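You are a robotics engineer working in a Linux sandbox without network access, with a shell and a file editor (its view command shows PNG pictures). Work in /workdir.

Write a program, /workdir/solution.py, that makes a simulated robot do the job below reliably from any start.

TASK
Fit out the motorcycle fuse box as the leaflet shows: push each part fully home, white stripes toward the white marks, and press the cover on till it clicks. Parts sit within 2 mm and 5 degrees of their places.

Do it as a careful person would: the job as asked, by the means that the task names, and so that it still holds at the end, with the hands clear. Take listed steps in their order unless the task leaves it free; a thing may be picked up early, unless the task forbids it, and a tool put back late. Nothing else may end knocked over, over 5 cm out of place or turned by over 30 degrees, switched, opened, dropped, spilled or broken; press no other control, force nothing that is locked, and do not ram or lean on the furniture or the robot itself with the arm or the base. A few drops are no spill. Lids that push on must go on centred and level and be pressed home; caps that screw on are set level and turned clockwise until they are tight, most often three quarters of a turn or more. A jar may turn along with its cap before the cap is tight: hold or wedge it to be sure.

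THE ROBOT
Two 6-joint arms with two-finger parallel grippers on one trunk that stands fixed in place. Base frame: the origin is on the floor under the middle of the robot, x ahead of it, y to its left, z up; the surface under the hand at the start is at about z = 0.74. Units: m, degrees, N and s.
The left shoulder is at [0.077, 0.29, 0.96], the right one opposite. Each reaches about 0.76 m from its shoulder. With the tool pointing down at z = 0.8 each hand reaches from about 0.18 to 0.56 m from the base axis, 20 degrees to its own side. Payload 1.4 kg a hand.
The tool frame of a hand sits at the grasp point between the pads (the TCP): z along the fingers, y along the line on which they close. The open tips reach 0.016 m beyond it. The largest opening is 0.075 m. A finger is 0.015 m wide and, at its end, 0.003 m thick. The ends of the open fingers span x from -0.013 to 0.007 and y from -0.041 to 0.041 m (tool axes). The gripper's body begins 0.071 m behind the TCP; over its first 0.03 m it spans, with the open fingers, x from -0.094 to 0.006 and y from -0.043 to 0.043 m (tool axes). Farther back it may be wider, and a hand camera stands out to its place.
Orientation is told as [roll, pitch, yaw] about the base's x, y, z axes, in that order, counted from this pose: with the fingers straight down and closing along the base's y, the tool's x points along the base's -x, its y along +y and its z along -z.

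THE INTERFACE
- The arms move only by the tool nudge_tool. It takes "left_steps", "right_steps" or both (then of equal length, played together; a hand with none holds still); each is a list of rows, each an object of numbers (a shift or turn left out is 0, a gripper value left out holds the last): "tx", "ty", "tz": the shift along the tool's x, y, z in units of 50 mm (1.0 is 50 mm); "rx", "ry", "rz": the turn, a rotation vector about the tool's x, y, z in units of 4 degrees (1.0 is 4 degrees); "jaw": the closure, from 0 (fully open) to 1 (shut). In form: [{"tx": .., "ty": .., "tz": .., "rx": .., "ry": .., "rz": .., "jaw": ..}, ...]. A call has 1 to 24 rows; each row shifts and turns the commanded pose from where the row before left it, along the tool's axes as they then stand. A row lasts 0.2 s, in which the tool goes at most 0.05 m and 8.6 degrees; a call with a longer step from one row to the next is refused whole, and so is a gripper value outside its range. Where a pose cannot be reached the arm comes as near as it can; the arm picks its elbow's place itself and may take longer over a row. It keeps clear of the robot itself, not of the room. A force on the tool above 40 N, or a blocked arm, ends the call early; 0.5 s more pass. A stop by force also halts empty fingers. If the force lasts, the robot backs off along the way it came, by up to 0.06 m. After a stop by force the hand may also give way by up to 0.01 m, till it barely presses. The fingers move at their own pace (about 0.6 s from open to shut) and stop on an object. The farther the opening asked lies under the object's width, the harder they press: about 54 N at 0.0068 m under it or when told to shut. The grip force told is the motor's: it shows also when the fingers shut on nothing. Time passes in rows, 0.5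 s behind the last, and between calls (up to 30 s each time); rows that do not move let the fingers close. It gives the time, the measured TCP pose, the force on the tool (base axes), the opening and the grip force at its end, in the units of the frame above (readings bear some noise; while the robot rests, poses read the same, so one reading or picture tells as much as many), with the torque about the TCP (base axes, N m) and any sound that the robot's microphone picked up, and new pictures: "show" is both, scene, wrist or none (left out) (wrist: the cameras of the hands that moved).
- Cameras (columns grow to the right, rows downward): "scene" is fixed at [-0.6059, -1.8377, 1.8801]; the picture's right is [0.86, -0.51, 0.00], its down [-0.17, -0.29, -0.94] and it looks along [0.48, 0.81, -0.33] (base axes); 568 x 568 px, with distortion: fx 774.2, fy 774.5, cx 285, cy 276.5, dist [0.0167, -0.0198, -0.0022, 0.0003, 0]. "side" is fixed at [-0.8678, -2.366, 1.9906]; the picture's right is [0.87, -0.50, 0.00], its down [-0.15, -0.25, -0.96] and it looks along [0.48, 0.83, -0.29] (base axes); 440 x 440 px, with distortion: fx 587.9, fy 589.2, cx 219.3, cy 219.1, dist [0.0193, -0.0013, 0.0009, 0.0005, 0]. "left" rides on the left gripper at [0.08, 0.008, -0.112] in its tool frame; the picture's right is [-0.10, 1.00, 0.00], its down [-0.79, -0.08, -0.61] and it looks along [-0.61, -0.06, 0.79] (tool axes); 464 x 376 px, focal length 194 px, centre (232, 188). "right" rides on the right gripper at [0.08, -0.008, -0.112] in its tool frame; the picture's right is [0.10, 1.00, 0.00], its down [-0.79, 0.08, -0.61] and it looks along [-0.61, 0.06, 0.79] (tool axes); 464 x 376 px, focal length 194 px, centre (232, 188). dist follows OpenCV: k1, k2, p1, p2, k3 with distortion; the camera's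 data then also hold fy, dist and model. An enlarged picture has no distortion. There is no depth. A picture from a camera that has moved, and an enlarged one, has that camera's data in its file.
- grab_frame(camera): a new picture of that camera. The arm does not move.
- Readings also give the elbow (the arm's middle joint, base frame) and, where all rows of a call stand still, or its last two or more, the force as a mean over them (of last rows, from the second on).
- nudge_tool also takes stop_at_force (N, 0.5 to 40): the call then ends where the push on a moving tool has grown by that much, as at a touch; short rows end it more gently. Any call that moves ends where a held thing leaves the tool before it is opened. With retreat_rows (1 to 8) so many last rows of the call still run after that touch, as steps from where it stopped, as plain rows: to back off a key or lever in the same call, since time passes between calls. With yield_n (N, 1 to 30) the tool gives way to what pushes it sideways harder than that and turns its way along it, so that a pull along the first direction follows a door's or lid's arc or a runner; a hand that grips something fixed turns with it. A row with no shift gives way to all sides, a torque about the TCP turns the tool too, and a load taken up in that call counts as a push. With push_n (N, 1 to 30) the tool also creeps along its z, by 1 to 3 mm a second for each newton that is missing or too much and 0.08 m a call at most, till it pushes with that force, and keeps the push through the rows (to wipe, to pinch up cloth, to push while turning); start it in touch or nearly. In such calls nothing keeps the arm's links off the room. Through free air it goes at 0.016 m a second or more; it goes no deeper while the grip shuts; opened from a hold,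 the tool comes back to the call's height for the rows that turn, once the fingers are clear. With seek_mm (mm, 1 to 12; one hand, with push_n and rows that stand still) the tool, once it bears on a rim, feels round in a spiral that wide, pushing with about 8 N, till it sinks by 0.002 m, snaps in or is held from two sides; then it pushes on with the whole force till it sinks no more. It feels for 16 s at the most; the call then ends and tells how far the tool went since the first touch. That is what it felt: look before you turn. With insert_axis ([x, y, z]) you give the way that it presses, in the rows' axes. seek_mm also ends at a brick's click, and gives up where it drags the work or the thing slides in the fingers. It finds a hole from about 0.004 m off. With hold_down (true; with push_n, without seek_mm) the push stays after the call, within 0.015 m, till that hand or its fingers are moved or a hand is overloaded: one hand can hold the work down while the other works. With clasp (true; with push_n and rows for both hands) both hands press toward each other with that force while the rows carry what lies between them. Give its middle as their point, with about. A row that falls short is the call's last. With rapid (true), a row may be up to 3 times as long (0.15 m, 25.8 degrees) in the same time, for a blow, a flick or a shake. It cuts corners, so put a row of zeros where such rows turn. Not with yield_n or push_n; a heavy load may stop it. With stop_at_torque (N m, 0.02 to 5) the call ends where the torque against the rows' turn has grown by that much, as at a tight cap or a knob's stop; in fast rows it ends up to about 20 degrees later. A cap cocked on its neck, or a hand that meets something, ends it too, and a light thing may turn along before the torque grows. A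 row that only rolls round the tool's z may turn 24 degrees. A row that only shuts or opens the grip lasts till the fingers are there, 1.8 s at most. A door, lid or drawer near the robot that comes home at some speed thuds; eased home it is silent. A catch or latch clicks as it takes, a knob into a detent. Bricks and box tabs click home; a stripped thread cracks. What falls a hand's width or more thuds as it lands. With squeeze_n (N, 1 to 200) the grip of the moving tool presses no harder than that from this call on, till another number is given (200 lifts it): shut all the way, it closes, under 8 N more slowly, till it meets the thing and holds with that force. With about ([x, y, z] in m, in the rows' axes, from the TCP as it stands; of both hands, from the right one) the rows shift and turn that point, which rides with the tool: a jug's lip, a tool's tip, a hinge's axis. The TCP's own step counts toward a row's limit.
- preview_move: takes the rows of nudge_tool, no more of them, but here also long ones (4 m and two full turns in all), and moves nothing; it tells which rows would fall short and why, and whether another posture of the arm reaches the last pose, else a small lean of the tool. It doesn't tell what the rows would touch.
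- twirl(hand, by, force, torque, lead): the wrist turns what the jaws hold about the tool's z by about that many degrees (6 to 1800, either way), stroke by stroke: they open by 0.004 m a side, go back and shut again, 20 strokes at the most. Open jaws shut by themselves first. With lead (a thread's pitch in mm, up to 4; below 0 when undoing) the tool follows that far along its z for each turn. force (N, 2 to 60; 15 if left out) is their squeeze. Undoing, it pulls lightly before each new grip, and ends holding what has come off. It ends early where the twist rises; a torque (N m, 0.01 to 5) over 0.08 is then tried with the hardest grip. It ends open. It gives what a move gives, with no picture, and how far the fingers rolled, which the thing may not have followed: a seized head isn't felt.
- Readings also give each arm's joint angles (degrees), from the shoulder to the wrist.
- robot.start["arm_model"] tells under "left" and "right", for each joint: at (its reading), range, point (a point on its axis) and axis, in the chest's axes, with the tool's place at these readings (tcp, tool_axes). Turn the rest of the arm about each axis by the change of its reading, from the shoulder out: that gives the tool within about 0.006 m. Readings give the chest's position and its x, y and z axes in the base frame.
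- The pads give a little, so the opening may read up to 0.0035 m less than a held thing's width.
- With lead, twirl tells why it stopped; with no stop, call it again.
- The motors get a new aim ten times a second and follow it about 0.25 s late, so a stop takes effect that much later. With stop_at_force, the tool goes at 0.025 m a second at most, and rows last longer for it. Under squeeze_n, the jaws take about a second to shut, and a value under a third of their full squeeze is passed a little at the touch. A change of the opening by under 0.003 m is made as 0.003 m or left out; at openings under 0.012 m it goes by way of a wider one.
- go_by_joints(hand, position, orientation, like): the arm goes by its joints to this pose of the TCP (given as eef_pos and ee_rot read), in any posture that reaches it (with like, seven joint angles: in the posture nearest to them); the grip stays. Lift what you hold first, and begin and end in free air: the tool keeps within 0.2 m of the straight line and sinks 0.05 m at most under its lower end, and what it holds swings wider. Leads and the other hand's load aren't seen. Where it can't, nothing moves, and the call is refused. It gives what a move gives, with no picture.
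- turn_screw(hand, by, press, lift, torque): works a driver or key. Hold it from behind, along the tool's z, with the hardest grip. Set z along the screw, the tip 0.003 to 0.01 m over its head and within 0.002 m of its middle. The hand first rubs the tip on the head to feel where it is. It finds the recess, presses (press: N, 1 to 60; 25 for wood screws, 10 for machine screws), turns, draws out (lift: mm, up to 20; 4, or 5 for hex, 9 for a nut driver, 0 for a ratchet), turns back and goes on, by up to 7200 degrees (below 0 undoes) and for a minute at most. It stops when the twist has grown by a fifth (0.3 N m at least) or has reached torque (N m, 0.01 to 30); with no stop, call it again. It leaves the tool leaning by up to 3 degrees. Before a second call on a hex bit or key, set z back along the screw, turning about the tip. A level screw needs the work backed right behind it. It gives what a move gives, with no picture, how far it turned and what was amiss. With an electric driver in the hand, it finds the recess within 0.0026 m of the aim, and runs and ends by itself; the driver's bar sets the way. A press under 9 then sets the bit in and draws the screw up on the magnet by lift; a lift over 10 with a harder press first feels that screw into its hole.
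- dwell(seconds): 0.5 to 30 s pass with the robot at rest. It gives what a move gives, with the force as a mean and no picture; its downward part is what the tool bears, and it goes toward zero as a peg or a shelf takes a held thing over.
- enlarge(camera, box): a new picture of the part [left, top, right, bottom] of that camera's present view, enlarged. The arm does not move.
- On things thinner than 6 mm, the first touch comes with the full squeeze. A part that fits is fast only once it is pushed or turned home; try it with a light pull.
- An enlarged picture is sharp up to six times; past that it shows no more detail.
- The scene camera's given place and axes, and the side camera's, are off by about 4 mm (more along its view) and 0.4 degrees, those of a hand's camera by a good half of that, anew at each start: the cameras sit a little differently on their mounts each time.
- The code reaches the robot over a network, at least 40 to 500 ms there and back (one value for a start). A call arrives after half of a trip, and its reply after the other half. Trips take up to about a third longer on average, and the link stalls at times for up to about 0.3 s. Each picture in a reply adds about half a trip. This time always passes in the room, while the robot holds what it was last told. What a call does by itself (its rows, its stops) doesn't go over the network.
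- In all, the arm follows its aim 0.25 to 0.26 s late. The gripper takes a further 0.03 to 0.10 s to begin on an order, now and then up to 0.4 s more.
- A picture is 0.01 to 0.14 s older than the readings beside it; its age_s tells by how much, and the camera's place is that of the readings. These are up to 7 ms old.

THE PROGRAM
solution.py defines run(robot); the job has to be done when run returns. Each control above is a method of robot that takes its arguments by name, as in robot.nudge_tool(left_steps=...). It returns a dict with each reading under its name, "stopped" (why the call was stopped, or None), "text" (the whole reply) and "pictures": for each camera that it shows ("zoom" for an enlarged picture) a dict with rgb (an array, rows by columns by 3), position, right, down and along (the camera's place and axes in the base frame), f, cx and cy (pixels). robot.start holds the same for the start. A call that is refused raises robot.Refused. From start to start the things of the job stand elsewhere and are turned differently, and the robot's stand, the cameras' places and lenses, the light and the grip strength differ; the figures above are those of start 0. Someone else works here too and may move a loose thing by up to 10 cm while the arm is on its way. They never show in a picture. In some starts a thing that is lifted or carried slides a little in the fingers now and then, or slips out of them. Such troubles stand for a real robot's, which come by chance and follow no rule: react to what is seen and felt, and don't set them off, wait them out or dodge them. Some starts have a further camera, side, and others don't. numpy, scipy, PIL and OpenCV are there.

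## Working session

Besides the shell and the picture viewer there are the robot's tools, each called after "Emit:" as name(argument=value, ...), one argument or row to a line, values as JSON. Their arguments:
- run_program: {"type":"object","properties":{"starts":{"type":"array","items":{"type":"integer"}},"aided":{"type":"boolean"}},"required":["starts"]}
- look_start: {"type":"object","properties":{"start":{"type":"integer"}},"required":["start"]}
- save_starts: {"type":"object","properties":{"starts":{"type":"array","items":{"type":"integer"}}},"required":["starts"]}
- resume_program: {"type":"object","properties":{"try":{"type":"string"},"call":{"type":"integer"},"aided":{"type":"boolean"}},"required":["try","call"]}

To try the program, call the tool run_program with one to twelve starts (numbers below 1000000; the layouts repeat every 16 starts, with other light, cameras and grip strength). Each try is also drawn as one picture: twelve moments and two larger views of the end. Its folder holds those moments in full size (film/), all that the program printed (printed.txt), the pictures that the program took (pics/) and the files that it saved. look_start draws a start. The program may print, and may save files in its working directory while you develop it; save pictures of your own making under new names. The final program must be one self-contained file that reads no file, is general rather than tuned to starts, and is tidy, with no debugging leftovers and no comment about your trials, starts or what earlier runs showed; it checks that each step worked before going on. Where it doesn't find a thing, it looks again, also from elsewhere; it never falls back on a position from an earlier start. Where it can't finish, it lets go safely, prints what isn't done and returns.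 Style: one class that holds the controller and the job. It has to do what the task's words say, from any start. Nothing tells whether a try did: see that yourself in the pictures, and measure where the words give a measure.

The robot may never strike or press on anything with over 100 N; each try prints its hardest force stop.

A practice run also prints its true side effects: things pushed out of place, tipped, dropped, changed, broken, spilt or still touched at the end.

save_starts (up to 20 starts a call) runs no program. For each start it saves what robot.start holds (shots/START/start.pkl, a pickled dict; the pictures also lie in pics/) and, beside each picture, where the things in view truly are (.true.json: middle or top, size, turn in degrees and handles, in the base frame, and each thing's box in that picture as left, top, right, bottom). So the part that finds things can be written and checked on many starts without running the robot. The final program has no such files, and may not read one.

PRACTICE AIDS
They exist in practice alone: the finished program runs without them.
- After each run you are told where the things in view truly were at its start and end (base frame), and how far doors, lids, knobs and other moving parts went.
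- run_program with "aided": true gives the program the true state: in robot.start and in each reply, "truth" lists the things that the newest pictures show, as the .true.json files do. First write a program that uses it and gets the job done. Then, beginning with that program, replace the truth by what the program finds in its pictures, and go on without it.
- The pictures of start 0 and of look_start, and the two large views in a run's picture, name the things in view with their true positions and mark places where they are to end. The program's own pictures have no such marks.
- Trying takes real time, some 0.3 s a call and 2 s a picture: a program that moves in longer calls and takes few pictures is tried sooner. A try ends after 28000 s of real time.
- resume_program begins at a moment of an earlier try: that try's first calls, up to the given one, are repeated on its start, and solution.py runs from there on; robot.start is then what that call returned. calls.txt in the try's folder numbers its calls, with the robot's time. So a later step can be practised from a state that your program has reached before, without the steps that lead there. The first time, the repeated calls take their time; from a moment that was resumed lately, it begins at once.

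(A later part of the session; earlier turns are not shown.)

```bash
cd /workdir; cat src/e_edge.py src/f_grasp.py
```

```text
# ---------------------------------------------------------------- fitting shapes to pictures

def project(view, points):
    """Pixel places (array indices) and depths of points given in the frame of view.camera."""
    local = (points - view.camera[:3, 3]) @ view.camera[:3, :3]
    depth = np.maximum(local[..., 2], 1e-3)
    return local[..., :2] / depth[..., None] * view.f + view.centre - 0.5, local[..., 2]


def sight(view, pixels):
    """Directions of the rays through pixels."""
    flat = (np.asarray(pixels, float) + 0.5 - view.centre) / view.f
    return unit(np.concatenate([flat, np.ones_like(flat[..., :1])], -1) @ view.camera[:3, :3].T)


def inside(view, pixels, margin=2):
    height, width = view.rgb.shape[:2]
    return ((pixels >= margin) & (pixels <= np.array([width, height]) - 1 - margin)).all(axis=-1)


def sample(image, pixels):
    pixels = pixels.astype(np.float32)
    return cv2.remap(image, pixels[..., 0], pixels[..., 1], cv2.INTER_LINEAR, borderMode=cv2.BORDER_REPLICATE)


def outline(body, place, view, spacing):
    """Points along the visible outlines of a shape's painted pieces, with their outward normals."""
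    eye = apply(inverse(place), view.camera[:3, 3])
    all_pixels, all_depths = project(view, apply(place, body.points))
    starts, ends, owners, first = [], [], [], 0
    for index, part in enumerate(body.pieces):
        own = slice(first, first + len(part.points))
        first = own.stop
        if part.paint and all_depths[own].min() > 0.015:
            hull = own.start + cv2.convexHull(all_pixels[own].astype(np.float32), returnPoints=False)[:, 0]
            starts.append(hull)
            ends.append(np.r_[hull[1:], hull[0]])
            owners.append(np.full(len(hull), index))
    if not starts:
        return None
    starts, ends, owners = map(np.concatenate, (starts, ends, owners))
    along = all_pixels[ends] - all_pixels[starts]
    lengths = np.linalg.norm(along, axis=1)
    counts = np.minimum(np.ceil((lengths - 1.5) / spacing), 80).clip(0).astype(int)
    side = np.repeat(np.arange(len(counts)), counts)
    share = ((np.arange(len(side)) - np.repeat(np.cumsum(counts) - counts, counts) + 0.5) / counts[side])[:, None]
    local = body.points[starts[side]] * (1 - share) + body.points[ends[side]] * share
    normals = unit(along[side][:, ::-1] * [1, -1])
    owners, weights = owners[side], np.minimum(lengths[side] / counts[side] / spacing, 1.0)
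    pixels, depths = project(view, apply(place, local))
    keep = inside(view, pixels)
    if not keep.any():
        return None
    local, normals, owners, weights, pixels, depths = (
        a[keep] for a in (local, normals, owners, weights, pixels, depths))
    paints = np.array([p.paint or "" for p in body.pieces])[owners]
    # An outline shows only where the ray just outside it is free and meets no like-painted piece behind.
    ranges = np.linalg.norm(local - eye, axis=1)[:, None]

    def beside(step):
        return view.camera[:3, 3] + sight(view, pixels + step * normals) * ranges

    enter, leave = ray_spans(body, eye, apply(inverse(place), beside(1)))
    alike = paints[:, None] == np.array([p.paint or "" for p in body.solids])
    keep = ~((enter < leave) & (leave > 0) & (alike | (enter < 1 - 0.8 * MM / ranges))).any(axis=1)
    for step in (-3, 3):
        keep &= ~hidden_by(view.blockers, view.camera[:3, 3], beside(step))
    if not keep.any():
        return None
    return Record(local=local[keep], pixels=pixels[keep], normals=normals[keep], weights=weights[keep],
                  paints=paints[keep], owners=owners[keep])


def edge_strength(paints, step, level):
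    """How well colour steps (inside minus outside) suit the outlines of pieces with these paints."""
    strength = np.zeros(step.shape[:-1], np.float32)
    for paint in set(paints):
        own = paints == paint
        contrast = CONTRAST.get(paint)
        if contrast is None:
            grey = step[own].mean(axis=-1)
            strength[own] = np.sqrt(grey ** 2 + 3 * ((step[own] - grey[..., None]) ** 2).sum(axis=-1))
        else:
            strength[own] = (step[own] @ contrast).max(axis=-1)
    return strength / (level + 25)


def find_edges(view, line, reach):
    """For each outline point, the offset in pixels to the best edge along its normal, and its strength."""
    offsets = np.arange(-reach - 2, reach + 3)
    tangents = line.normals[:, ::-1] * [1, -1]
    track = line.pixels[:, None] + offsets[:, None] * line.normals[:, None]
    colours = sum(sample(view.rgb, track + t * tangents[:, None]) for t in (-1.2, 0, 1.2)) / 3
    step = colours[:, :-2] - colours[:, 2:]
    strength = edge_strength(line.paints, step, colours.mean(axis=(1, 2))[:, None])
    middle = strength[:, 1:-1]
    peak = (middle >= strength[:, :-2]) & (middle > strength[:, 2:]) & (middle > 0)
    merit = np.where(peak, np.sqrt(middle.clip(0, 0.3)) * np.exp(-0.5 * (offsets[2:-2] / (0.8 * reach)) ** 2), 0)
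    rows, best = np.arange(len(merit)), merit.argmax(axis=1)
    left, top, right = (strength[rows, best + k] for k in range(3))
    fine = 0.5 * (left - right) / np.minimum(left - 2 * top + right, -1e-6)
    return offsets[2:-2][best] + fine.clip(-0.5, 0.5), np.where(merit[rows, best] > 0, top, 0)


def pixel_slopes(view, line, place):
    """How far each outline point moves along its normal, in pixels, for a twist of the shape."""
    points = apply(place, line.local)
    local = (points - view.camera[:3, 3]) @ view.camera[:3, :3]
    push = np.c_[line.normals, -(line.normals * local[:, :2]).sum(axis=1) / local[:, 2]] * view.f / local[:, 2:]
    push = push @ view.camera[:3, :3].T
    return np.c_[push, np.cross(points - place[:3, 3], push)]


def belief(shift, tilt, axes=None):
    """Information matrix of a pose known to within these spreads (mm, degrees) along the given axes."""
    spreads = np.r_[np.ones(3) * shift * MM, np.ones(3) * tilt * DEG]
    axes = np.kron(np.eye(2), np.eye(3) if axes is None else axes[:3, :3])
    return axes @ np.diag(spreads ** -2.0) @ axes.T


def fit_edges(body, place, views, prior, expected=None, reaches=(6, 4, 3, 2), spacing=5):
    """Refines a pose so that the shape's outlines lie on edges. Gives the pose, its information and support."""
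    expected = place if expected is None else expected
    result = Record(pose=place, info=prior, support=0.0, count=0.0, by_paint={})
    for reach in reaches:
        slopes, offsets, strengths, weights, paints = [], [], [], [], []
        for view in views:
            line = outline(body, place, view, spacing)
            if line is not None:
                offset, strength = find_edges(view, line, reach)
                slopes.append(pixel_slopes(view, line, place))
                offsets.append(offset)
                strengths.append(strength)
                weights.append(line.weights)
                paints.append(line.paints)
        if not slopes:
            return result
        slopes, offsets, strengths, weights, paints = map(
            np.concatenate, (slopes, offsets, strengths, weights, paints))
        clear = (strengths.clip(0, 0.12) / 0.12) ** 2
        pull, twist = twist_to(place, expected), np.zeros(6)
        for scale in np.geomspace(0.7 * reach, max(0.6, 0.25 * reach), 5):
            trust = weights * clear / (1 + ((offsets - slopes @ twist) / scale) ** 2) ** 2
            info = prior + (slopes.T * trust) @ slopes
            twist = np.linalg.solve(info, slopes.T @ (trust * offsets) + prior @ pull)
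        place = nudged(place, twist)
        hits = weights * np.sqrt(clear) * np.exp(-0.5 * (offsets - slopes @ twist) ** 2)
        result = Record(pose=place, info=info, support=hits.sum() / weights.sum(), count=weights.sum(),
                        by_paint={p: (hits[paints == p].sum(), weights[paints == p].sum()) for p in set(paints)})
    return result


def evidence(fit):
    """Outline that a fit explains counts for it, and outline that it does not find against it."""
    return sum((hits - 0.45 * count) * (0.3 if paint == "can" else 1) for paint, (hits, count) in fit.by_paint.items())


def edge_maps(view, paint, shrink):
    """Strength of this paint's outline at each pixel of the shrunk picture, for eight outward directions."""
    if (paint, shrink) not in view.cache:
        small = cv2.resize(view.rgb, None, fx=1 / shrink, fy=1 / shrink, interpolation=cv2.INTER_AREA)
        small = cv2.GaussianBlur(small, (0, 0), 0.6)
        level = cv2.blur(small.mean(axis=2), (7, 7))
        dx, dy = (cv2.Sobel(small, -1, a, 1 - a, scale=0.25) for a in (1, 0))
        maps = np.array([edge_strength(np.array([paint]), -(np.cos(a) * dx + np.sin(a) * dy)[None], level)[0]
                         for a in np.arange(12) * np.pi / 6])
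        across = np.abs(np.roll(maps, 3, axis=0))
        maps = ((maps - 0.6 * across).clip(0, 0.2) / 0.2).astype(np.float32)
        view.cache[paint, shrink] = np.array([cv2.GaussianBlur(m, (0, 0), 0.8) for m in maps])
    return view.cache[paint, shrink]


def slide_search(body, place, view, radius, shrink):
    """Slides a shape across the line of sight by up to radius pixels. Gives the best score and pose."""
    line = outline(body, place, view, 2.5 * shrink)
    if line is None:
        return 0.0, place
    span = int(np.ceil(radius / shrink))
    cells = np.round((line.pixels + 0.5) / shrink - 0.5).astype(int)
    ways = np.round(np.arctan2(line.normals[:, 1], line.normals[:, 0]) * 6 / np.pi).astype(int) % 12
    total = np.zeros((2 * span + 1, 2 * span + 1), np.float32)
    for paint in set(line.paints):
        if (paint, shrink, span) not in view.cache:
            view.cache[paint, shrink, span] = np.pad(edge_maps(view, paint, shrink),
                                                     ((0, 0), (span, span + 1), (span, span + 1)))
        maps = view.cache[paint, shrink, span]
        for i in np.flatnonzero(line.paints == paint):
            u, v = cells[i]
            total += line.weights[i] * maps[ways[i], v:v + 2 * span + 1, u:u + 2 * span + 1]
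    steps = np.arange(-span, span + 1)
    total *= 1 - 0.1 * (steps[:, None] ** 2 + steps ** 2) / span ** 2
    v, u = np.unravel_index(total.argmax(), total.shape)
    pivot = apply(place, line.local).mean(axis=0)
    pixel = project(view, pivot)[0]
    before, after = sight(view, pixel), sight(view, pixel + shrink * np.array([u - span, v - span]))
    shift = (after - before) * np.linalg.norm(pivot - view.camera[:3, 3])
    return total[v, u] / (line.weights.sum() + 5), shifted(place, shift)



def convincing(part, fit):
    return fit.count > 25 and fit.support > (0.45 if part.kind in ("flasher", "cover") else 0.55)


# ---------------------------------------------------------------- ways to hold a part

PAD = np.array([(7, 15), (-4, 15), (-16.5, 0), (-25, -13), (7, -13)]) * MM      # a finger's inner face: tool x, z
TIPS = np.array([(7, 15.8), (-3.9, 15.8), (-16.6, 0), (-27, -13), (7.5, -13)]) * MM
HAND_MARGINS = np.array([0, 0, 1, 1, 2.5, 2.5, 4, 5, 5, 5]) * MM                # for each solid of a gripper
RISE = 0.04                                                                     # the height of an approach
HANDING, UNPLANNED = 0.8, 12.0                                                  # costs of steps in a plan
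SQUEEZE = {"cover": 18}
TURNS = Rotation.random(1500, 0).as_matrix()


def new_part(name, kind, paint, x, y):
    body = part_shape(kind, paint)
    points = np.vstack([p.points for p in body.solids if p.paint not in ("metal", "white")])
    return Record(name=name, kind=kind, paint=paint, shape=body, body=points, pose=None, home=False, seat_holds={},
                  middle=(points.min(axis=0) + points.max(axis=0)) / 2, length=-body.corners[:, 2].min(),
                  seat=pose(None, np.array([x, y, SOCKET_TOP]) * MM))


def hold_at(part, place, width):
    """A hold with the tool at this pose in the part's frame: how much of the pads bears on the part, and where."""
    points = part.body
    plane = place[:3, [0, 2]]
    face = cv2.convexHull(((points - place[:3, 3]) @ plane / MM).astype(np.float32))
    area, patch = cv2.intersectConvexConvex(face, (PAD / MM).astype(np.float32))
    spot = place[:3, 3] + plane @ patch[:, 0].mean(axis=0) * MM - part.middle if area > 0 else np.zeros(3)
    return Record(pose=place, width=width, area=area, spot=spot, seating={}, onward={})


def holds(part, closings, floor, toward, tilts):
    """Holds that close along these axes, tilted from pointing toward, with the fingers above a (normal, height)."""
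    points, middle, found = part.body, part.middle, {}
    for closing in closings:
        span = (part.shape.corners if abs(closing[2]) > 0.3 else points) @ closing
        centre = middle + closing * ((span.max() + span.min()) / 2 - middle @ closing)
        straight = unit(toward - closing * (toward @ closing))
        rise = unit(floor[0] - closing * (floor[0] @ closing))
        aside = np.cross(closing, straight)
        for way, tilt in itertools.product((1, -1), tilts):
            rotation = frame(way * closing, turn(closing * tilt * DEG) @ straight)
            tips = TIPS @ rotation[:, [0, 2]].T
            lowest = (tips @ floor[0]).min() - abs(closing @ floor[0]) * (np.ptp(span) / 2 + 8 * MM)
            wide, deep = np.ptp(points @ aside), np.ptp(points @ straight)
            for across, depth in itertools.product((0, 0.14, -0.14, 0.28, -0.28, 0.42, -0.42), (1, 0.67, 0.45)):
                position = centre + aside * (across * wide - tips[:2].mean(axis=0) @ aside)
                position = position + straight * (min(depth * deep, depth * 0.03) - deep / 2 - (tips @ straight).max())
                position = position + rise * max(0, floor[1] - lowest - position @ floor[0]) / (rise @ floor[0])
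                key = (*closing, way, tilt, *np.round(position / (1.5 * MM)))
                if key not in found:
                    found[key] = hold_at(part, pose(rotation, position), np.ptp(span))
    return [hold for hold in found.values() if hold.area > 15]


def seats_of(part):
    """The poses in the box's frame at which a part is home."""
    either_way = part.kind in ("fuse", "diode", "cover")
    return [part.seat, part.seat @ pose(turn(np.pi * EZ))][:1 + either_way]


def drawn_back(place, distance):
    return shifted(place, -distance * place[:3, 2])


def finger_marks(opening):
    """Points along the edges of the fingers, in the tool's frame."""
    rim = np.vstack([np.linspace(a, b, 7) for a, b in zip(TIPS, np.roll(TIPS, -1, axis=0))])
    return np.array([(x, way * (opening / 2 + out), z) for x, z in rim for way in (1, -1) for out in (0, 3 * MM)])


def resting(part, up, yaw=0.0):
    """The pose of a part that lies with this axis up, with its middle over the origin of a level surface."""
    rotation = turn(yaw * EZ) @ frame(EX if abs(up[0]) < 0.7 else EY, up).T
    return pose(rotation, -(rotation @ part.shape.middle) * (1, 1, 0) - (part.shape.corners @ up).min() * EZ)


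def stable_up(part, place):
    """The axis of a part that will point up once it lies flat."""
    up = place[2, :3]
    if part.kind == "flasher" and abs(up[2]) < 0.7:
        return unit(up * (1, 1, 0))
    return np.eye(3)[np.abs(up).argmax()] * np.sign(up[np.abs(up).argmax()])


def handing_cost(gap):
    """The cost of a change of hands with this gap between them."""
    return np.where(gap >= MM, HANDING + 2 * np.clip(1 - gap / (4.5 * MM), 0, 1), np.inf)
```

```bash
cd /workdir; cat src/g_core.py src/h_move.py
```

```text
# ---------------------------------------------------------------- the controller

class Trouble(Exception):
    """A step did not work out."""


class FuseBoxFitter:
    """Fits out the fuse box. All poses are kept in one frame, which is tied to the box as it is first seen."""

    def __init__(self, robot):
        self.robot = robot
        self.reading = dict(robot.start)
        self.heard = []
        self.hands = [self.new_hand(name, side) for name, side in SIDES.items()]
        self.box = Record(shape=box_shape(), pose=None)
        self.parts = [new_part(*line) for line in LEAFLET]
        self.furniture = [(shape([block((-300, 150), (-420, 420), (700, 950))]), pose()),
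                          (shape([block((100, 1300), (-900, 900), (-100, -1))]), pose(None, TABLE * EZ))]

    def new_hand(self, name, side):
        aim = read_pose(self.reading, name)
        joints = arm_joints(side, aim)
        mount = inverse(aim) @ camera_pose(self.reading["pictures"][name])
        return Record(name=name, side=side, aim=aim, motors=joints, links=joints, errors=np.zeros(18),
                      base=pose(), zeros=np.zeros(6), tip=pose(), sightings=[],
                      mount=mount, eye=mount, load=None, grasp=None, width=0.0)

    def other(self, hand):
        return self.hands[hand is self.hands[0]]

    # ------------------------------------------------------------ where the hands truly are

    def note(self, hand, read):
        """Follows the motors by a pose that was read, and the links through their play."""
        motors = arm_joints(hand.side, read)
        if np.isfinite(motors).all():
            hand.motors, hand.links = motors, np.clip(hand.links, motors - PLAY, motors + PLAY)

    def call(self, control, **arguments):
        reply = getattr(self.robot, control)(**arguments)
        self.reading = reply
        self.heard += [line for line in reply["text"].splitlines() if line.startswith("heard")]
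        for hand in self.hands:
            self.note(hand, read_pose(self.reading, hand.name))
        return reply

    def tool(self, hand, links=None):
        """The true pose of a hand's tool, now or at these joint angles."""
        return hand.base @ arm_pose(hand.side, (hand.links if links is None else links) + hand.zeros) @ hand.tip

    def links_for(self, hand, poses):
        return arm_joints(hand.side, inverse(hand.base) @ poses @ inverse(hand.tip)) - hand.zeros

    def spare(self, hand, poses):
        """How far the joints stay from their limits at these poses; negative out of reach."""
        links = self.links_for(hand, poses)
        return np.nan_to_num(np.minimum(links - LIMITS[0], LIMITS[1] - links).min(axis=-1), nan=-1.0)

    def opening(self, hand):
        return self.reading[hand.name + "_grip_width"]

    def force(self, hand):
        return np.array(self.reading.get(hand.name + "_mean force", self.reading[hand.name + "_contact_force"]))

    def learn_arm(self, hand, seen):
        """Fits the arm's joint and base errors to all its sightings of the box, this one included."""
        tool = self.tool(hand)
        lever = np.eye(6)
        lever[:3, 3:] = np.cross(np.eye(3), tool[:3, 3] - seen.pose[:3, 3]).T
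        spread = lever @ np.linalg.inv(seen.info) @ lever.T + np.linalg.inv(belief(0.5, 0.12))
        hand.sightings.append((hand.links, self.box.pose @ inverse(seen.pose) @ tool, np.linalg.inv(spread)))
        prior, origin = np.diag(ARM_DOUBTS ** -2.0), pose(None, shoulder(hand.side))
        for step in range(4):
            normal, pull = prior.copy(), -prior @ hand.errors
            for links, true, weight in hand.sightings[:12] + hand.sightings[12:][-40:]:
                tool, points, axes = arm_chain(hand.side, links + hand.zeros)
                axes = np.vstack([np.eye(3), axes])
                points = np.vstack([[shoulder(hand.side)] * 3, points])
                slopes = np.c_[np.eye(6, 3), np.c_[np.cross(axes, tool[:3, 3] - points), axes].T,
                               np.kron(np.eye(2), tool[:3, :3])]
                miss = twist_to(hand.base @ tool @ hand.tip, true)
                weight = weight / (1 + (step > 1) * miss @ weight @ miss / 30)
                normal += slopes.T @ weight @ slopes
                pull += slopes.T @ weight @ miss
            hand.errors = hand.errors + np.linalg.solve(normal, pull)
            hand.base = nudged(origin, hand.errors[:6]) @ inverse(origin)
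            hand.zeros, hand.tip = hand.errors[6:12], nudged(pose(), hand.errors[12:])

    # ------------------------------------------------------------ moving

    def command(self, aims, jaws=None, still=3, **options):
        """Plays the commanded poses of one hand or both, by name, then some still rows. Tells why it stopped."""
        count = max(len(path) for path in aims.values()) + still
        for first in range(0, count, 24):
            steps = {}
            for hand in self.hands:
                if hand.name in aims:
                    path = [hand.aim] + (aims[hand.name] + (aims[hand.name][-1:] or [hand.aim]) * count)[
                        first:min(first + 24, count)]
                    steps[hand.name + "_steps"] = [rows_between(a, b) for a, b in zip(path, path[1:])]
                    hand.aim = path[-1]
                    if jaws and hand.name in jaws:
                        steps[hand.name + "_steps"][0]["jaw"] = jaws[hand.name]
            reply = self.call("nudge_tool", **steps, **options)
            if reply["stopped"]:
                for hand in self.hands:
                    if hand.name in aims:
                        hand.aim = read_pose(self.reading, hand.name)
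                return reply["stopped"]
        return None

    def aimed_joints(self, hand):
        joints = arm_joints(hand.side, hand.aim)
        return joints if np.isfinite(joints).all() else hand.motors

    def aims_along(self, hand, path, step):
        """Commanded poses that take the links along a path of joint angles, with friction and play taken up."""
        joints = [self.aimed_joints(hand)]
        lead, links = joints[0] - hand.links, hand.links
        for goal in path:
            change = goal - links
            way = np.sign(change)
            slack = (FRICTION + PLAY - way * lead).clip(0, 2 * (FRICTION + PLAY))
            lead = lead + way * slack * np.minimum(np.abs(change) / (0.3 * DEG), 0.7)
            joints.append(goal + lead)
            links = goal
        aims = []
        for start, end in zip(joints, joints[1:]):
            ends = [arm_pose(hand.side, start + share * (end - start)) for share in np.linspace(0, 1, 5)]
            distance, angle = 4 * np.max([apart(a, b) for a, b in zip(ends, ends[1:])], axis=0)
            count = int(max(distance / step, angle / (8 * DEG), np.abs(end - start).max() / (10 * DEG))) + 1
            aims += [arm_pose(hand.side, start + (end - start) * (k + 1) / count) for k in range(count)]
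        return aims

    def follow(self, hand, path, step=0.04, jaw=None, **options):
        jaws = None if jaw is None else {hand.name: jaw}
        return self.command({hand.name: self.aims_along(hand, path, step)}, jaws, **options)

    def line(self, hand, goal, step=0.01, **options):
        """Moves the tool straight to a pose."""
        start = self.tool(hand)
        twist = twist_to(start, goal)
        count = int(max(np.linalg.norm(twist[:3]) / step, np.linalg.norm(twist[3:]) / (5 * DEG))) + 1
        poses = np.array([nudged(start, twist * (k + 1) / count) for k in range(count)])
        if self.spare(hand, poses[-1]) < -2 * DEG or not np.isfinite(self.links_for(hand, poses)).all():
            raise Trouble("out of reach")
        return self.follow(hand, self.links_for(hand, poses), 0.03, **options)

    def settle(self, hand, goal, within=1.0, tries=4):
        """Corrects the tool's place till the motors tell that it is within these mm, along the base's axes."""
        for _ in range(tries):
            miss = twist_to(self.tool(hand), goal)
            if np.linalg.norm(miss[3:]) > 1.3 * DEG or np.linalg.norm(miss[:3]) > 5 * MM:
                self.line(hand, goal)
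            elif (np.abs(miss[:3]) > np.array(within) * MM).any():
                tool, points, axes = arm_chain(hand.side, hand.links + hand.zeros)
                slopes = np.cross(axes, tool[:3, 3] - points).T[:, :3]
                change = 0.8 * np.linalg.solve(slopes.T @ slopes + 0.001 * np.eye(3), slopes.T @ miss[:3])
                change[1] += np.clip(change[1], -0.1 * DEG, 0.1 * DEG)
                joints = self.aimed_joints(hand)
                self.command({hand.name: [arm_pose(hand.side, joints + np.r_[change, 0, 0, 0] * share)
                                          for share in (0.33, 0.67, 1)]})
            else:
                return

    def bear(self, hand, force):
        """Makes a tool that stands on something push straight down with about this force."""
        tool, points, axes = arm_chain(hand.side, hand.links + hand.zeros)
        miss = (self.force(hand) - force * EZ) * (0.6, 0.6, 1)
        change = GIVE * (np.cross(axes, tool[:3, 3] - points) @ miss)
        joints = self.aimed_joints(hand)
        count = 3 + int(np.abs(change).max() / (3 * DEG))
        return self.command({hand.name: [arm_pose(hand.side, joints + change * (k + 1) / count) for k in range(count)]})

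    def grip(self, hand, opening, **options):
        self.command({hand.name: []}, {hand.name: jaw_for(opening)}, still=2, **options)

    # ------------------------------------------------------------ looking

    def gripper(self, hand, opening=None):
        return hand_shape(hand.side, round(2000 * (self.opening(hand) if opening is None else opening)) / 2)

    def place_of(self, part):
        for hand in self.hands:
            if hand.load is part:
                return self.tool(hand) @ hand.grasp
        return part.pose

    def things(self, *without):
        """Shapes and poses of the box, the parts and the hands, without these."""
        things = [(thing.shape, self.place_of(thing)) for thing in [self.box] + self.parts
                  if not any(thing is other for other in without)]
        things += [(self.gripper(hand), self.tool(hand)) for hand in self.hands
                   if not any(hand is other for other in without)]
        return [(body, place) for body, place in things if place is not None]

    def look(self, hand, point=None, width=None):
        """A view of the hand's camera; with a point, enlarged to show this width in metres round it."""
        whole = self.robot.start["pictures"][hand.name]
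        size = np.array(whole["rgb"].shape[1::-1], float)
        corner, span = np.zeros(2), size
        if point is not None:
            local = apply(inverse(self.tool(hand) @ hand.eye), point)
            depth = max(local[2], 0.03)
            span = size * np.clip(width * whole["f"] * np.linalg.norm(local) / depth ** 2 / size[0], 1 / 6, 1)
            middle = local[:2] / depth * whole["f"] + (whole["cx"], whole["cy"])
            corner = np.clip(middle - span / 2, 0, size - span)
        picture = self.robot.enlarge(camera=hand.name, box=[*map(float, corner), *map(float, corner + span)])
        picture = picture["pictures"]["zoom"]
        self.note(hand, camera_pose(picture) @ inverse(hand.mount))
        return Record(rgb=picture["rgb"].astype(np.float32), f=picture["f"], read=camera_pose(picture),
                      centre=np.array([picture["cx"], picture["cy"]]), camera=self.tool(hand) @ hand.eye,
                      blockers=[], cache={})

    def find_fingers(self, hand):
        """Learns where the camera truly sits on the hand, from the open fingertips."""
        view = self.look(hand, self.tool(hand)[:3, 3], 0.12)
        hand.mount = inverse(read_pose(self.reading, hand.name)) @ view.read
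        view.camera, fingers, prior = hand.mount, self.gripper(hand), belief(4, 0.25)
        found = [slide_search(fingers, pose(None, hand.mount[:3, 2] * depth * MM), view, 36, 2)
                 for depth in range(-12, 13, 3)]
        fit = max((fit_edges(fingers, place, [view], prior, pose(), (5, 3, 2, 2), 4)
                   for _, place in sorted(found, key=lambda f: -f[0])[:3]), key=lambda f: f.support)
        if fit.support > 0.55:
            hand.eye = inverse(fit.pose) @ hand.mount
        return fit.support > 0.55

    def sight_box(self, hand, view, doubt=0.0):
        """Fits the box in a view, searching this far in metres first, and learns from it. Gives the fit or None."""
        view.blockers = self.things(self.box)
        starts = [self.box.pose]
        if doubt:
            reach = doubt * view.f / np.linalg.norm(self.box.pose[:3, 3] - view.camera[:3, 3])
            found = [slide_search(self.box.shape, nudged(self.box.pose, np.r_[view.camera[:3, 2] * depth, 0, 0, yaw]),
                                  view, reach, 3)
                     for depth in np.array([-0.5, 0, 0.5]) * doubt for yaw in np.array([-2, 0, 2]) * doubt]
            starts = [place for _, place in sorted(found, key=lambda f: -f[0])[:3]]
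        prior = belief(2 + 500 * doubt, 0.5 + 200 * doubt)
        fit = max((fit_edges(self.box.shape, start, [view], prior, reaches=(8, 6, 4, 3, 2, 2)) for start in starts),
                  key=lambda f: f.support)
        if fit.support < 0.62 or fit.count < 60:
            return None
        self.learn_arm(hand, fit)
        return fit

    # ------------------------------------------------------------ keeping clear

    def obstacles(self, hand, *without):
        """What a hand and its load must keep clear of."""
        return self.things(hand, hand.load, *without) + self.furniture

    def clearance(self, hand, place, things, opening=None):
        return (room(self.gripper(hand, opening), place, things) - HAND_MARGINS).min()

    def forearm(self, hand, links):
        """Points along an arm from its elbow to its wrist."""
        points = apply(hand.base, arm_chain(hand.side, links + hand.zeros)[1])
        return np.vstack([np.linspace(points[2], points[3], 6), points[4]])

    def arms_apart(self, hand, links, other_links):
        """How far the two arms' links are from each other and from the opposite hand."""
        arms, least = (self.forearm(hand, links), self.forearm(self.other(hand), other_links)), 1.0
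        for own, tool in zip(arms, (self.tool(self.other(hand), other_links), self.tool(hand, links))):
            balls = apply(tool, np.array([(0, 0, -30), (-44, 0, -70), (-44, 0, -140), (80, 0, -120)]) * MM)
            least = min(least, np.linalg.norm(own[:, None] - balls, axis=2).min() - 0.09)
        return min(least, np.linalg.norm(arms[0][:, None] - arms[1], axis=2).min() - 0.09)

    def path_clearance(self, hand, path, things, opening, enough):
        least = 1.0
        for start, end in zip(path, path[1:]):
            for links in np.linspace(start, end, 2 + int(np.abs(end - start) @ [36, 36, 30, 20, 16, 10])):
                tool = self.tool(hand, links)
                least = min(least, self.clearance(hand, tool, things, opening),
                            self.arms_apart(hand, links, self.other(hand).links))
                if hand.load:
                    least = min(least, room(hand.load.shape, tool @ hand.grasp, things).min())
                if least < enough:
                    return least
        return least

    def travel(self, hand, goal, opening=None):
        """Takes a hand through free air to a pose or to joint angles, over the things on the table."""
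        start, goal = hand.links, goal if goal.ndim == 1 else self.links_for(hand, goal)
        widest = max(self.opening(hand), opening or 0)
        things = self.obstacles(hand) + [LOW_AIR]
        ends = min(self.path_clearance(hand, [links, links], things, widest, -1) for links in (start, goal))

        def raised(links, height):
            lifted = shifted(self.tool(hand, links), height * EZ)
            if self.spare(hand, lifted) > 2 * DEG:
                return self.links_for(hand, lifted)
            return links - np.array([0, 1.7, 0, 0, 0, 0]) * height

        routes = [[start, goal]]
        for height in (0.04, 0.09, 0.15):
            first, last = raised(start, height), raised(goal, height)
            routes += [[start, raised((start + goal) / 2, height), goal], [start, first, last, goal]]
        for height in (0.04, 0.12):
            first, last = raised(start, height), raised(goal, height)
            drawn_in = [np.r_[links[0], PARKED[1:4], links[4:]] for links in (start, goal)]
            routes += [[start, first, np.r_[first[:4], last[4:]], last, goal],
                       [start, first, np.r_[last[:4], first[4:]], last, goal], [start, first, *drawn_in, last, goal]]
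        for need in (min(15 * MM, ends - 2 * MM), min(6 * MM, ends - 4 * MM)):
            for route in routes:
                if self.path_clearance(hand, route, things, widest, need) >= need:
                    if self.follow(hand, route[1:], jaw=None if opening is None else jaw_for(opening)):
                        raise Trouble("the arm was stopped on its way")
                    return
        raise Trouble("no free way")

    def park(self, hand):
        parked = PARKED * [hand.side, 1, 1, 1, 1, 1]
        if np.abs(hand.links - parked).max() > 3 * DEG:
            self.travel(hand, parked)

    def viewpoints(self, hand, point, distances):
        """Reachable tool poses from which the camera sees a point beyond the fingertips."""
        poses = []
        aside = inverse(hand.eye @ pose(turn(24 * DEG * EX)))
        for steep, bearing, roll in itertools.product((10, 25, 40, 52, 64), range(0, 360, 20), range(0, 360, 30)):
            rotation = turn(bearing * DEG * EZ) @ turn((180 - steep) * DEG * EY) @ turn(roll * DEG * EZ)
            poses += [pose(rotation, point - distance * rotation[:, 2]) @ aside for distance in distances]
        poses = np.array(poses)
        return poses[self.spare(hand, poses) > 8 * DEG]

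    def go_to_first(self, hand, poses, opening=None):
        """Travels to the first of these poses that is free. Tells whether there was one."""
        things = self.obstacles(hand) + [LOW_AIR]
        for place in poses:
            links = self.links_for(hand, place)
            if self.path_clearance(hand, [links, links], things, opening, 0) > 15 * MM:
                self.travel(hand, links, opening)
                return True
        return False

    # ------------------------------------------------------------ finding the box

    def find_box(self, hand):
        for pitch, y, turns in ((25, 0.05, (0,)), (25, 0.2, range(-30, 31, 6)), (10, -0.1, range(-30, 31, 6))):
            self.travel(hand, pose(turn(-pitch * DEG * EY) @ FINGERS_DOWN, (0.36, y * hand.side, 1.0)))
            view = self.look(hand)
            view.blockers = self.things()
            places = [pose(turn(angle * DEG * EZ), (x, y, TABLE)) for angle in turns
                      for x in np.arange(0.46, 0.7, 0.04) for y in np.arange(-0.32, 0.33, 0.04)]
            found = sorted((slide_search(self.box.shape, place, view, 14, 1) for place in places), key=lambda f: -f[0])
            fit = max((fit_edges(self.box.shape, place, [view], belief(20, 4), reaches=(4, 3, 2, 2), spacing=3)
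                       for _, place in found[:8]), key=evidence)
            if fit.support > 0.55 and fit.count > 100:
                heading = np.arctan2(fit.pose[1, 0], fit.pose[0, 0])
                self.box.pose = pose(turn(heading * EZ), (*fit.pose[:2, 3], TABLE))
                self.learn_arm(hand, fit)
                return
        raise Trouble("the fuse box was not found")

    def calibrate(self, hand):
        """Looks at the box from postures that differ widely, to learn the arm's errors."""
        middle, visited, seen = apply(self.box.pose, (0, 0, 0.03)), [hand.links], 0
        for _ in range(12):
            poses = self.viewpoints(hand, middle, (0.22, 0.3))
            poses = poses[poses[:, 2, 3] > TABLE + 0.13]
            novelty = np.linalg.norm(self.links_for(hand, poses)[:, None] - visited, axis=2).min(axis=1)
            if not self.go_to_first(hand, poses[np.argsort(-novelty if seen else novelty)], 0.075):
                break
            visited.append(hand.links)
            seen += bool(self.sight_box(hand, self.look(hand, middle, 0.28), 0.035 if seen < 2 else 0.012))
            if seen == 6:
                return
        if seen < 3:
            raise Trouble("the fuse box could not be measured")
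```

```bash
cd /workdir; cat src/i_plan.py src/j_track.py
```

```text
    # ------------------------------------------------------------ planning

    def strain(self, hand, poses):
        """A cost that grows near the joints' limits and is infinite out of reach."""
        spare = self.spare(hand, poses)
        return np.where(spare > 2 * DEG, (1 - spare / (20 * DEG)).clip(0) ** 2, np.inf)

    def access(self, hand, place, width, things):
        """The cost of coming down on a tool pose from above, and the opening that there is room for."""
        strain = self.strain(hand, np.array([place, shifted(place, RISE * EZ)])).max()
        if np.isfinite(strain):
            for extra, cost in ((14, 0), (9, 0.3), (5, 1.0)):
                opening = min(width + extra * MM, 0.075)
                gap = self.clearance(hand, place, things, opening)
                if gap > 0.2 * MM:
                    return strain + cost, opening
        return np.inf, None

    def seat_cost(self, part, hold):
        """How ill a hold suits pushing a part in."""
        if hold.pose[2, 2] > -0.45 or abs(hold.pose[2, 1]) > 0.3 or hold.area < 15:
            return np.inf
        off_centre = abs(hold.spot @ np.cross(hold.pose[:3, 1], EZ)) / (0.1 if part.kind == "cover" else 0.012)
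        lean, sideways = np.arccos(min(1, -hold.pose[2, 2])) / (50 * DEG), abs(hold.pose[1, 2])
        return 40 / hold.area + lean ** 3 + 3 * sideways ** 2 + off_centre

    def seating(self, hand, part, hold):
        """The cheapest way to put a part home with this hold."""
        if hand.name not in hold.seating:
            best, grip = Record(cost=np.inf, take=None), self.seat_cost(part, hold)
            for seat in seats_of(part) if np.isfinite(grip) else ():
                place, things = self.box.pose @ seat @ hold.pose, self.things(part, *self.hands) + self.furniture
                cost, opening = self.access(hand, place, hold.width, things)
                if grip + cost < best.cost and self.clearance(hand, place, things, hold.width) > MM:
                    best = Record(cost=grip + cost, take=None, seat=self.box.pose @ seat, opening=opening)
            hold.seating[hand.name] = best
        return hold.seating[hand.name]

    def seat_holds(self, hand, part):
        """The holds with which a hand reaches a part's seat, with their least costs, the cheapest first."""
        if not part.seat_holds:
            angles = {"flasher": range(0, 180, 20), "cover": (0,)}.get(part.kind, (0, 90))
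            found = holds(part, [turn(a * DEG * EZ) @ EX for a in angles], (EZ, 1.5 * MM), -EZ, range(-56, 57, 7))
            poses, grips = np.array([hold.pose for hold in found]), [self.seat_cost(part, hold) for hold in found]
            for own in self.hands:
                costs = grips + np.min([self.strain(own, self.box.pose @ seat @ poses) for seat in seats_of(part)], axis=0)
                order = [k for k in np.argsort(costs)[:500] if np.isfinite(costs[k])]
                marks = [apply(found[k].pose, finger_marks(found[k].width + 5 * MM)) for k in order]
                part.seat_holds[own.name] = Record(costs=costs[order], holds=[found[k] for k in order],
                                                   marks=np.array(marks, np.float32).reshape(-1, *finger_marks(0).shape))
        return part.seat_holds[hand.name]

    def finger_gap(self, giver, give, take):
        """How near the hands come to each other while a part changes from one hold to the other."""
        taker, least = self.other(giver), 1.0
        for loose_give, back_give, loose_take, back_take in (
                (0, 0, 0, 0), (0, 0, 10, 0), (8, 0, 0, 0), (0, 0, 10, 14), (8, 14, 0, 0), (0, 0, 10, 30), (8, 30, 0, 0)):
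            gap = gaps(self.gripper(giver, give.width + loose_give * MM), drawn_back(give.pose, back_give * MM),
                       self.gripper(taker, take.width + loose_take * MM), drawn_back(take.pose, back_take * MM))
            least = min(least, (gap - HAND_MARGINS - HAND_MARGINS[:, None]).min())
            if least < MM:
                break
        return least

    def meeting(self, giver, part, give, take):
        """A pose of the part in free air at which both hands reach it with these holds, and its cost."""
        taker = self.other(giver)
        spots = np.array(list(itertools.product((0.36, 0.43), (-0.1, 0, 0.1), (TABLE + 0.09, TABLE + 0.15))))
        places = np.tile(np.eye(4), (len(spots) * len(TURNS), 1, 1))
        places[:, :3, :3], places[:, :3, 3] = np.tile(TURNS, (len(spots), 1, 1)), np.repeat(spots, len(TURNS), axis=0)
        costs = 4 * (places[:, 2, 3] - TABLE - 0.09)
        for hand, hold in ((giver, give), (taker, take)):
            for back in (0, RISE):
                costs = costs + self.strain(hand, places @ drawn_back(hold.pose, back)) / 2
                places, costs = places[np.isfinite(costs)], costs[np.isfinite(costs)]
            sights = places[:, :3, :3] @ unit(part.shape.middle - (hold.pose @ hand.eye)[:3, 3])
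            costs = costs + 0.25 * (1 + sights[:, 2])
        things = self.things(part, *self.hands) + self.furniture + [LOW_AIR]
        for k in np.argsort(costs)[:25]:
            tools = places[k] @ give.pose, places[k] @ take.pose
            if (self.arms_apart(giver, self.links_for(giver, tools[0]), self.links_for(taker, tools[1])) > 0.01
                    and all(self.clearance(hand, tool, things, 0.075) > 12 * MM
                            for hand, tool in zip((giver, taker), tools))):
                return places[k], costs[k]
        return None, np.inf

    def onward(self, hand, part, hold):
        """The cheapest way home for a part held like this: straight on, or by way of the other hand."""
        if hand.name not in hold.onward:
            taker, best, searches = self.other(hand), self.seating(hand, part, hold), 0
            takes, fingers = self.seat_holds(taker, part), self.gripper(hand, hold.width)
            count = np.searchsorted(takes.costs, best.cost - HANDING - 0.2) if part.kind != "cover" else 0
            ends = fingers.first_planes
            planes = (fingers.planes[:ends[4]] @ inverse(hold.pose)).astype(np.float32)
            near = np.maximum.reduceat(takes.marks[:count] @ planes[:, :3].T + planes[:, 3], ends[:4], axis=2)
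            near = near.min(axis=(1, 2), initial=1.0)
            bounds = takes.costs[:count] + handing_cost(near)
            for k in np.argsort(bounds):
                if bounds[k] + 0.3 >= best.cost or searches == 3:
                    break
                take = takes.holds[k]
                cost = self.seating(taker, part, take).cost
                if cost + HANDING + 0.3 >= best.cost:
                    continue
                cost += handing_cost(self.finger_gap(hand, hold, take))
                if cost + 0.3 < best.cost:
                    place, extra = self.meeting(hand, part, hold, take)
                    searches += 1
                    if cost + extra < best.cost:
                        best = Record(cost=cost + extra, take=take, meeting=place)
            hold.onward[hand.name] = best
        return hold.onward[hand.name]

    def least_onward(self, hand, part, hold):
        """About the least that the way home can cost, known without working it out."""
        if hand.name in hold.onward:
            return hold.onward[hand.name].cost
        handed = HANDING + 0.7 + self.seat_holds(self.other(hand), part).costs.min(initial=np.inf)
        return min(self.seat_cost(part, hold) + 0.1, handed)

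    def table_holds(self, part, askew=False):
        """Holds for a part as it lies, with their costs. Those askew turn the part as the fingers close."""
        up = part.pose[2, :3]
        closings = [axis for axis in (EX, EY) if abs(axis @ up) < 0.5]
        if part.kind == "flasher":
            closings = [unit(np.cross(up, EZ))] if abs(up[2]) < 0.7 else [
                turn(a * DEG * EZ) @ EX for a in range(0, 180, 30)]
        if part.kind == "cover":
            closings = [axis for axis in (EX, EZ) if abs(axis @ up) < 0.5]
        if askew:
            closings = [turn(up * a * DEG) @ closings[0] for a in (range(-80, 91, 10) if part.kind != "cover" else ())]
        found = holds(part, closings, (up, (part.shape.corners @ up).min() + 0.5 * MM), -up, range(-63, 64, 7))
        return [(20 / hold.area + np.linalg.norm(hold.spot) / (4 * part.shape.radius)
                 + (np.arccos(np.clip(-hold.pose[:3, 2] @ up, -1, 1)) / (60 * DEG)) ** 2, hold)
                for hold in found if hold.width < 0.069]

    def picks(self, place, found):
        """The (cost, hand, hold) that are in reach for a part at this pose, the cheapest first."""
        picks = []
        for hand in self.hands if found else ():
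            strains = self.strain(hand, place @ np.array([hold.pose for _, hold in found]))
            picks += [(cost, strain, hand, hold) for (cost, hold), strain in zip(found, strains) if np.isfinite(strain)]
        return [(cost, hand, hold) for cost, _, hand, hold in sorted(picks, key=lambda p: p[0] + p[1])]

    def best_pick(self, part, place, found, limit=np.inf):
        """The cheapest of these holds with which a part at this pose gets home."""
        things, best = self.things(part, *self.hands) + self.furniture, None
        for cost, hand, hold in self.picks(place, found):
            least = cost + self.least_onward(hand, part, hold)
            if least < limit:
                extra, opening = self.access(hand, place @ hold.pose, hold.width, things)
                if least + extra < limit and cost + extra + self.onward(hand, part, hold).cost < limit:
                    limit = cost + extra + self.onward(hand, part, hold).cost
                    best = Record(cost=limit, hand=hand, hold=hold, opening=opening)
        return best

    def free_places(self, part, up):
        """Poses in which a part can be laid on the free table in front of the robot, and what each costs."""
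        things = self.things(part, *self.hands) + self.furniture[2:]
        reach = round(part.shape.radius / MM)
        yard = shape([drum([(reach, 0), (reach, 30)], sides=8)])
        spots = [(room(yard, pose(None, (x, y, TABLE)), things).min(), x, y)
                 for x in np.arange(0.3, 0.5, 0.03) for y in np.arange(-0.33, 0.34, 0.03)]
        spots = [(max(0, 1 - gap / 0.05) + 1.5 * abs(y) + 3 * abs(x - 0.37), x, y) for gap, x, y in spots if gap > 0.008]
        spots = sorted(spots)[:40]
        turned = [resting(part, up, yaw) for yaw in np.arange(24) * 15 * DEG]
        return (np.array([shifted(place, (x, y, TABLE)) for _, x, y in spots for place in turned]),
                np.repeat([cost for cost, _, _ in spots], len(turned)))

    def first_picks(self, part, found):
        """Some unlike ways to get hold of a part as it lies, whatever comes next."""
        things, firsts = self.things(part, *self.hands) + self.furniture, []
        for cost, hand, hold in self.picks(part.pose, found):
            if all(hand is not f.hand or apart(f.hold.pose, hold.pose)[1] > 25 * DEG for f in firsts):
                extra, opening = self.access(hand, part.pose @ hold.pose, hold.width, things)
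                if np.isfinite(extra):
                    firsts.append(Record(cost=cost + extra, hand=hand, hold=hold, opening=opening))
            if len(firsts) == 8:
                break
        return firsts

    def best_move(self, part, firsts, found):
        """Of these picks the one, and the place to lay the part, from which it gets home most cheaply."""
        places, costs = self.free_places(part, stable_up(part, part.pose))
        things = self.things(part, *self.hands) + self.furniture
        values, limit, table = np.full(len(places), UNPLANNED), np.inf, self.furniture[1:2]
        for cost, hold in sorted(found, key=lambda f: f[0]):
            for hand in self.hands:
                if cost + self.least_onward(hand, part, hold) < limit:
                    strains = self.strain(hand, places @ hold.pose)
                    if np.isfinite(self.access(hand, places[strains.argmin()] @ hold.pose, hold.width, table)[0]):
                        totals = cost + self.onward(hand, part, hold).cost + strains
                        values, limit = np.minimum(values, totals), min(limit, totals.min() + 0.3)
        totals = np.array([first.cost + self.strain(first.hand, places @ first.hold.pose) for first in firsts])
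        totals = totals + 0.5 * costs + values
        best, tried = None, 0
        for i, k in zip(*np.unravel_index(np.argsort(totals, axis=None)[:400], totals.shape)):
            if not np.isfinite(totals[i, k]) or tried == 12 or (best and totals[i, k] + 0.1 > best.cost):
                break
            first = firsts[i]
            extra, opening = self.access(first.hand, places[k] @ first.hold.pose, first.hold.width, things)
            if np.isfinite(extra):
                then, tried = self.best_pick(part, places[k], found, values[k] + 1.5), tried + 1
                cost = first.cost + extra + 0.5 * costs[k] + (then.cost if then else UNPLANNED)
                if not best or cost < best.cost:
                    best = Record(cost=cost, pick=first, place=places[k], opening=opening)
        return best

    # ------------------------------------------------------------ measuring parts

    def close_up(self, hand, part, place, margin=0.045):
        view = self.look(hand, apply(place, part.shape.middle), 2 * part.shape.radius + margin)
        view.blockers = self.things(part)
        return view

    def refit(self, part, place, view, prior, doubt, starts=None):
        """Fits a part that lies within doubt metres of a pose, across the line of sight."""
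        scale = view.f / np.linalg.norm(place[:3, 3] - view.camera[:3, 3])
        found = sorted((slide_search(part.shape, start, view, doubt * scale, 3) for start in starts or [place]),
                       key=lambda f: -f[0])
        return max((fit_edges(part.shape, start, [view], prior, place, (8, 6, 4, 3, 2, 2), 4)
                    for start in [place] + [start for _, start in found[:4]]), key=evidence)

    def track(self, hand, part, place, prior, doubt):
        """The pose of a part that should lie near this one, as a hand's camera sees it."""
        fit = self.refit(part, place, self.close_up(hand, part, place), prior, doubt)
        if not convincing(part, fit):
            raise Trouble("the part is not where it was")
        return fit.pose

    def check_grasp(self, hand):
        """Measures how the part lies in the fingers, where it may have slid or turned."""
        part, tool = hand.load, self.tool(hand)
        if self.opening(hand) < hand.width - 4.5 * MM:
            raise Trouble("the part has left the fingers")
        place = self.place_of(part)
        view = self.close_up(hand, part, place)
        fit = self.refit(part, place, view, belief((2, 0.5, 2), (1.5, 6, 1.5), tool), 4 * MM)
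        if not convincing(part, fit):
            pivot = pose(None, apply(place, part.shape.middle))
            starts = [pivot @ pose(turn(tool[:3, 1] * a * DEG)) @ inverse(pivot) @ place for a in range(-60, 61, 10)]
            fit = self.refit(part, place, view, belief((6, 0.7, 6), (3, 30, 3), tool), 12 * MM, starts)
        if convincing(part, fit):
            hand.grasp = inverse(tool) @ fit.pose
        return convincing(part, fit)

    def watch(self, hand, part, seat):
        """Puts a hand where its camera sees the part go into this seat, from another side than the first hand."""
        worker = self.other(hand)
        above = shifted(seat, (2 * MM - part.shape.corners[:, 2].min()) * EZ)
        tool = above @ inverse(worker.grasp)
        point, own = seat[:3, 3] + 0.01 * EZ, (tool @ worker.eye)[:3, 3]
        poses = self.viewpoints(hand, point, (0.19, 0.24))
        poses = poses[np.linalg.norm(poses[:, :3, 3] - tool[:3, 3], axis=1) > 0.06]
        eyes = (poses @ hand.eye)[:, :3, 3]
        things = self.things(part, *self.hands) + [(self.gripper(worker), tool)]
        marks = apply(above, np.vstack([part.shape.corners[::3], part.shape.corners[::5] * (1, 1, 0)]))
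        merits = {}
        for eye in eyes:
            key = tuple(np.round(eye, 4))
            if key not in merits:
                way = unit(eye - point)
                merits[key] = (np.linalg.norm(np.cross(way, unit(own - point))) - 2 * abs(way[2] - 0.62)
                               - 2 * hidden_by(things, eye, marks).mean() - 3 * np.linalg.norm(eye - point))
        merit = np.array([merits[tuple(np.round(eye, 4))] for eye in eyes]) - self.strain(hand, poses)
        things += self.furniture + [LOW_AIR, (self.gripper(worker), shifted(tool, RISE * EZ))]
        worker_links = self.links_for(worker, tool)
        free = (place for place in poses[np.argsort(-merit)[:200]]
                if self.clearance(hand, place, things, 0.075) > 20 * MM
                and self.arms_apart(hand, self.links_for(hand, place), worker_links) > 0.015)
        return self.go_to_first(hand, free, 0.075)

    def place_over_box(self, part, hands, leeway=0.0):
        """Where a part truly is over the box, if up to leeway higher than thought: a camera sees both at once."""
        place = self.place_of(part)
        spread = (1.5, 1.5, 1.5 + leeway / MM)
        info = belief(spread, 1.5)
        for hand in hands:
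            view = self.look(hand, place[:3, 3], 2 * part.shape.radius + 0.07)
            view.blockers = self.things(self.box)
            box = fit_edges(self.box.shape, self.box.pose, [view], belief(1.5, 0.2), reaches=(12, 8, 6, 4, 3, 2, 2))
            doubt = 1.2
            if box.support > 0.6 and box.count > 30:
                view.camera, doubt = self.box.pose @ inverse(box.pose) @ view.camera, 0.25
            view.blockers = self.things(part)
            starts = [shifted(place, rise * EZ) for rise in np.arange(0, leeway + MM, 3 * MM)]
            fit = self.refit(part, place, view, belief(spread, 2), 3 * MM, starts)
            if convincing(part, fit):
                seen = np.linalg.inv(np.linalg.inv(fit.info) + np.linalg.inv(belief(doubt, 0.4)))
                sight_line = unit(place[:3, 3] - view.camera[:3, 3])
                along = np.r_[sight_line, 0, 0, 0] * 1.5 * MM
                seen = np.linalg.inv(np.linalg.inv(seen) + np.outer(along, along))
                info = info + seen
                place = nudged(place, np.linalg.solve(info, seen @ twist_to(place, fit.pose)))
        return place
```

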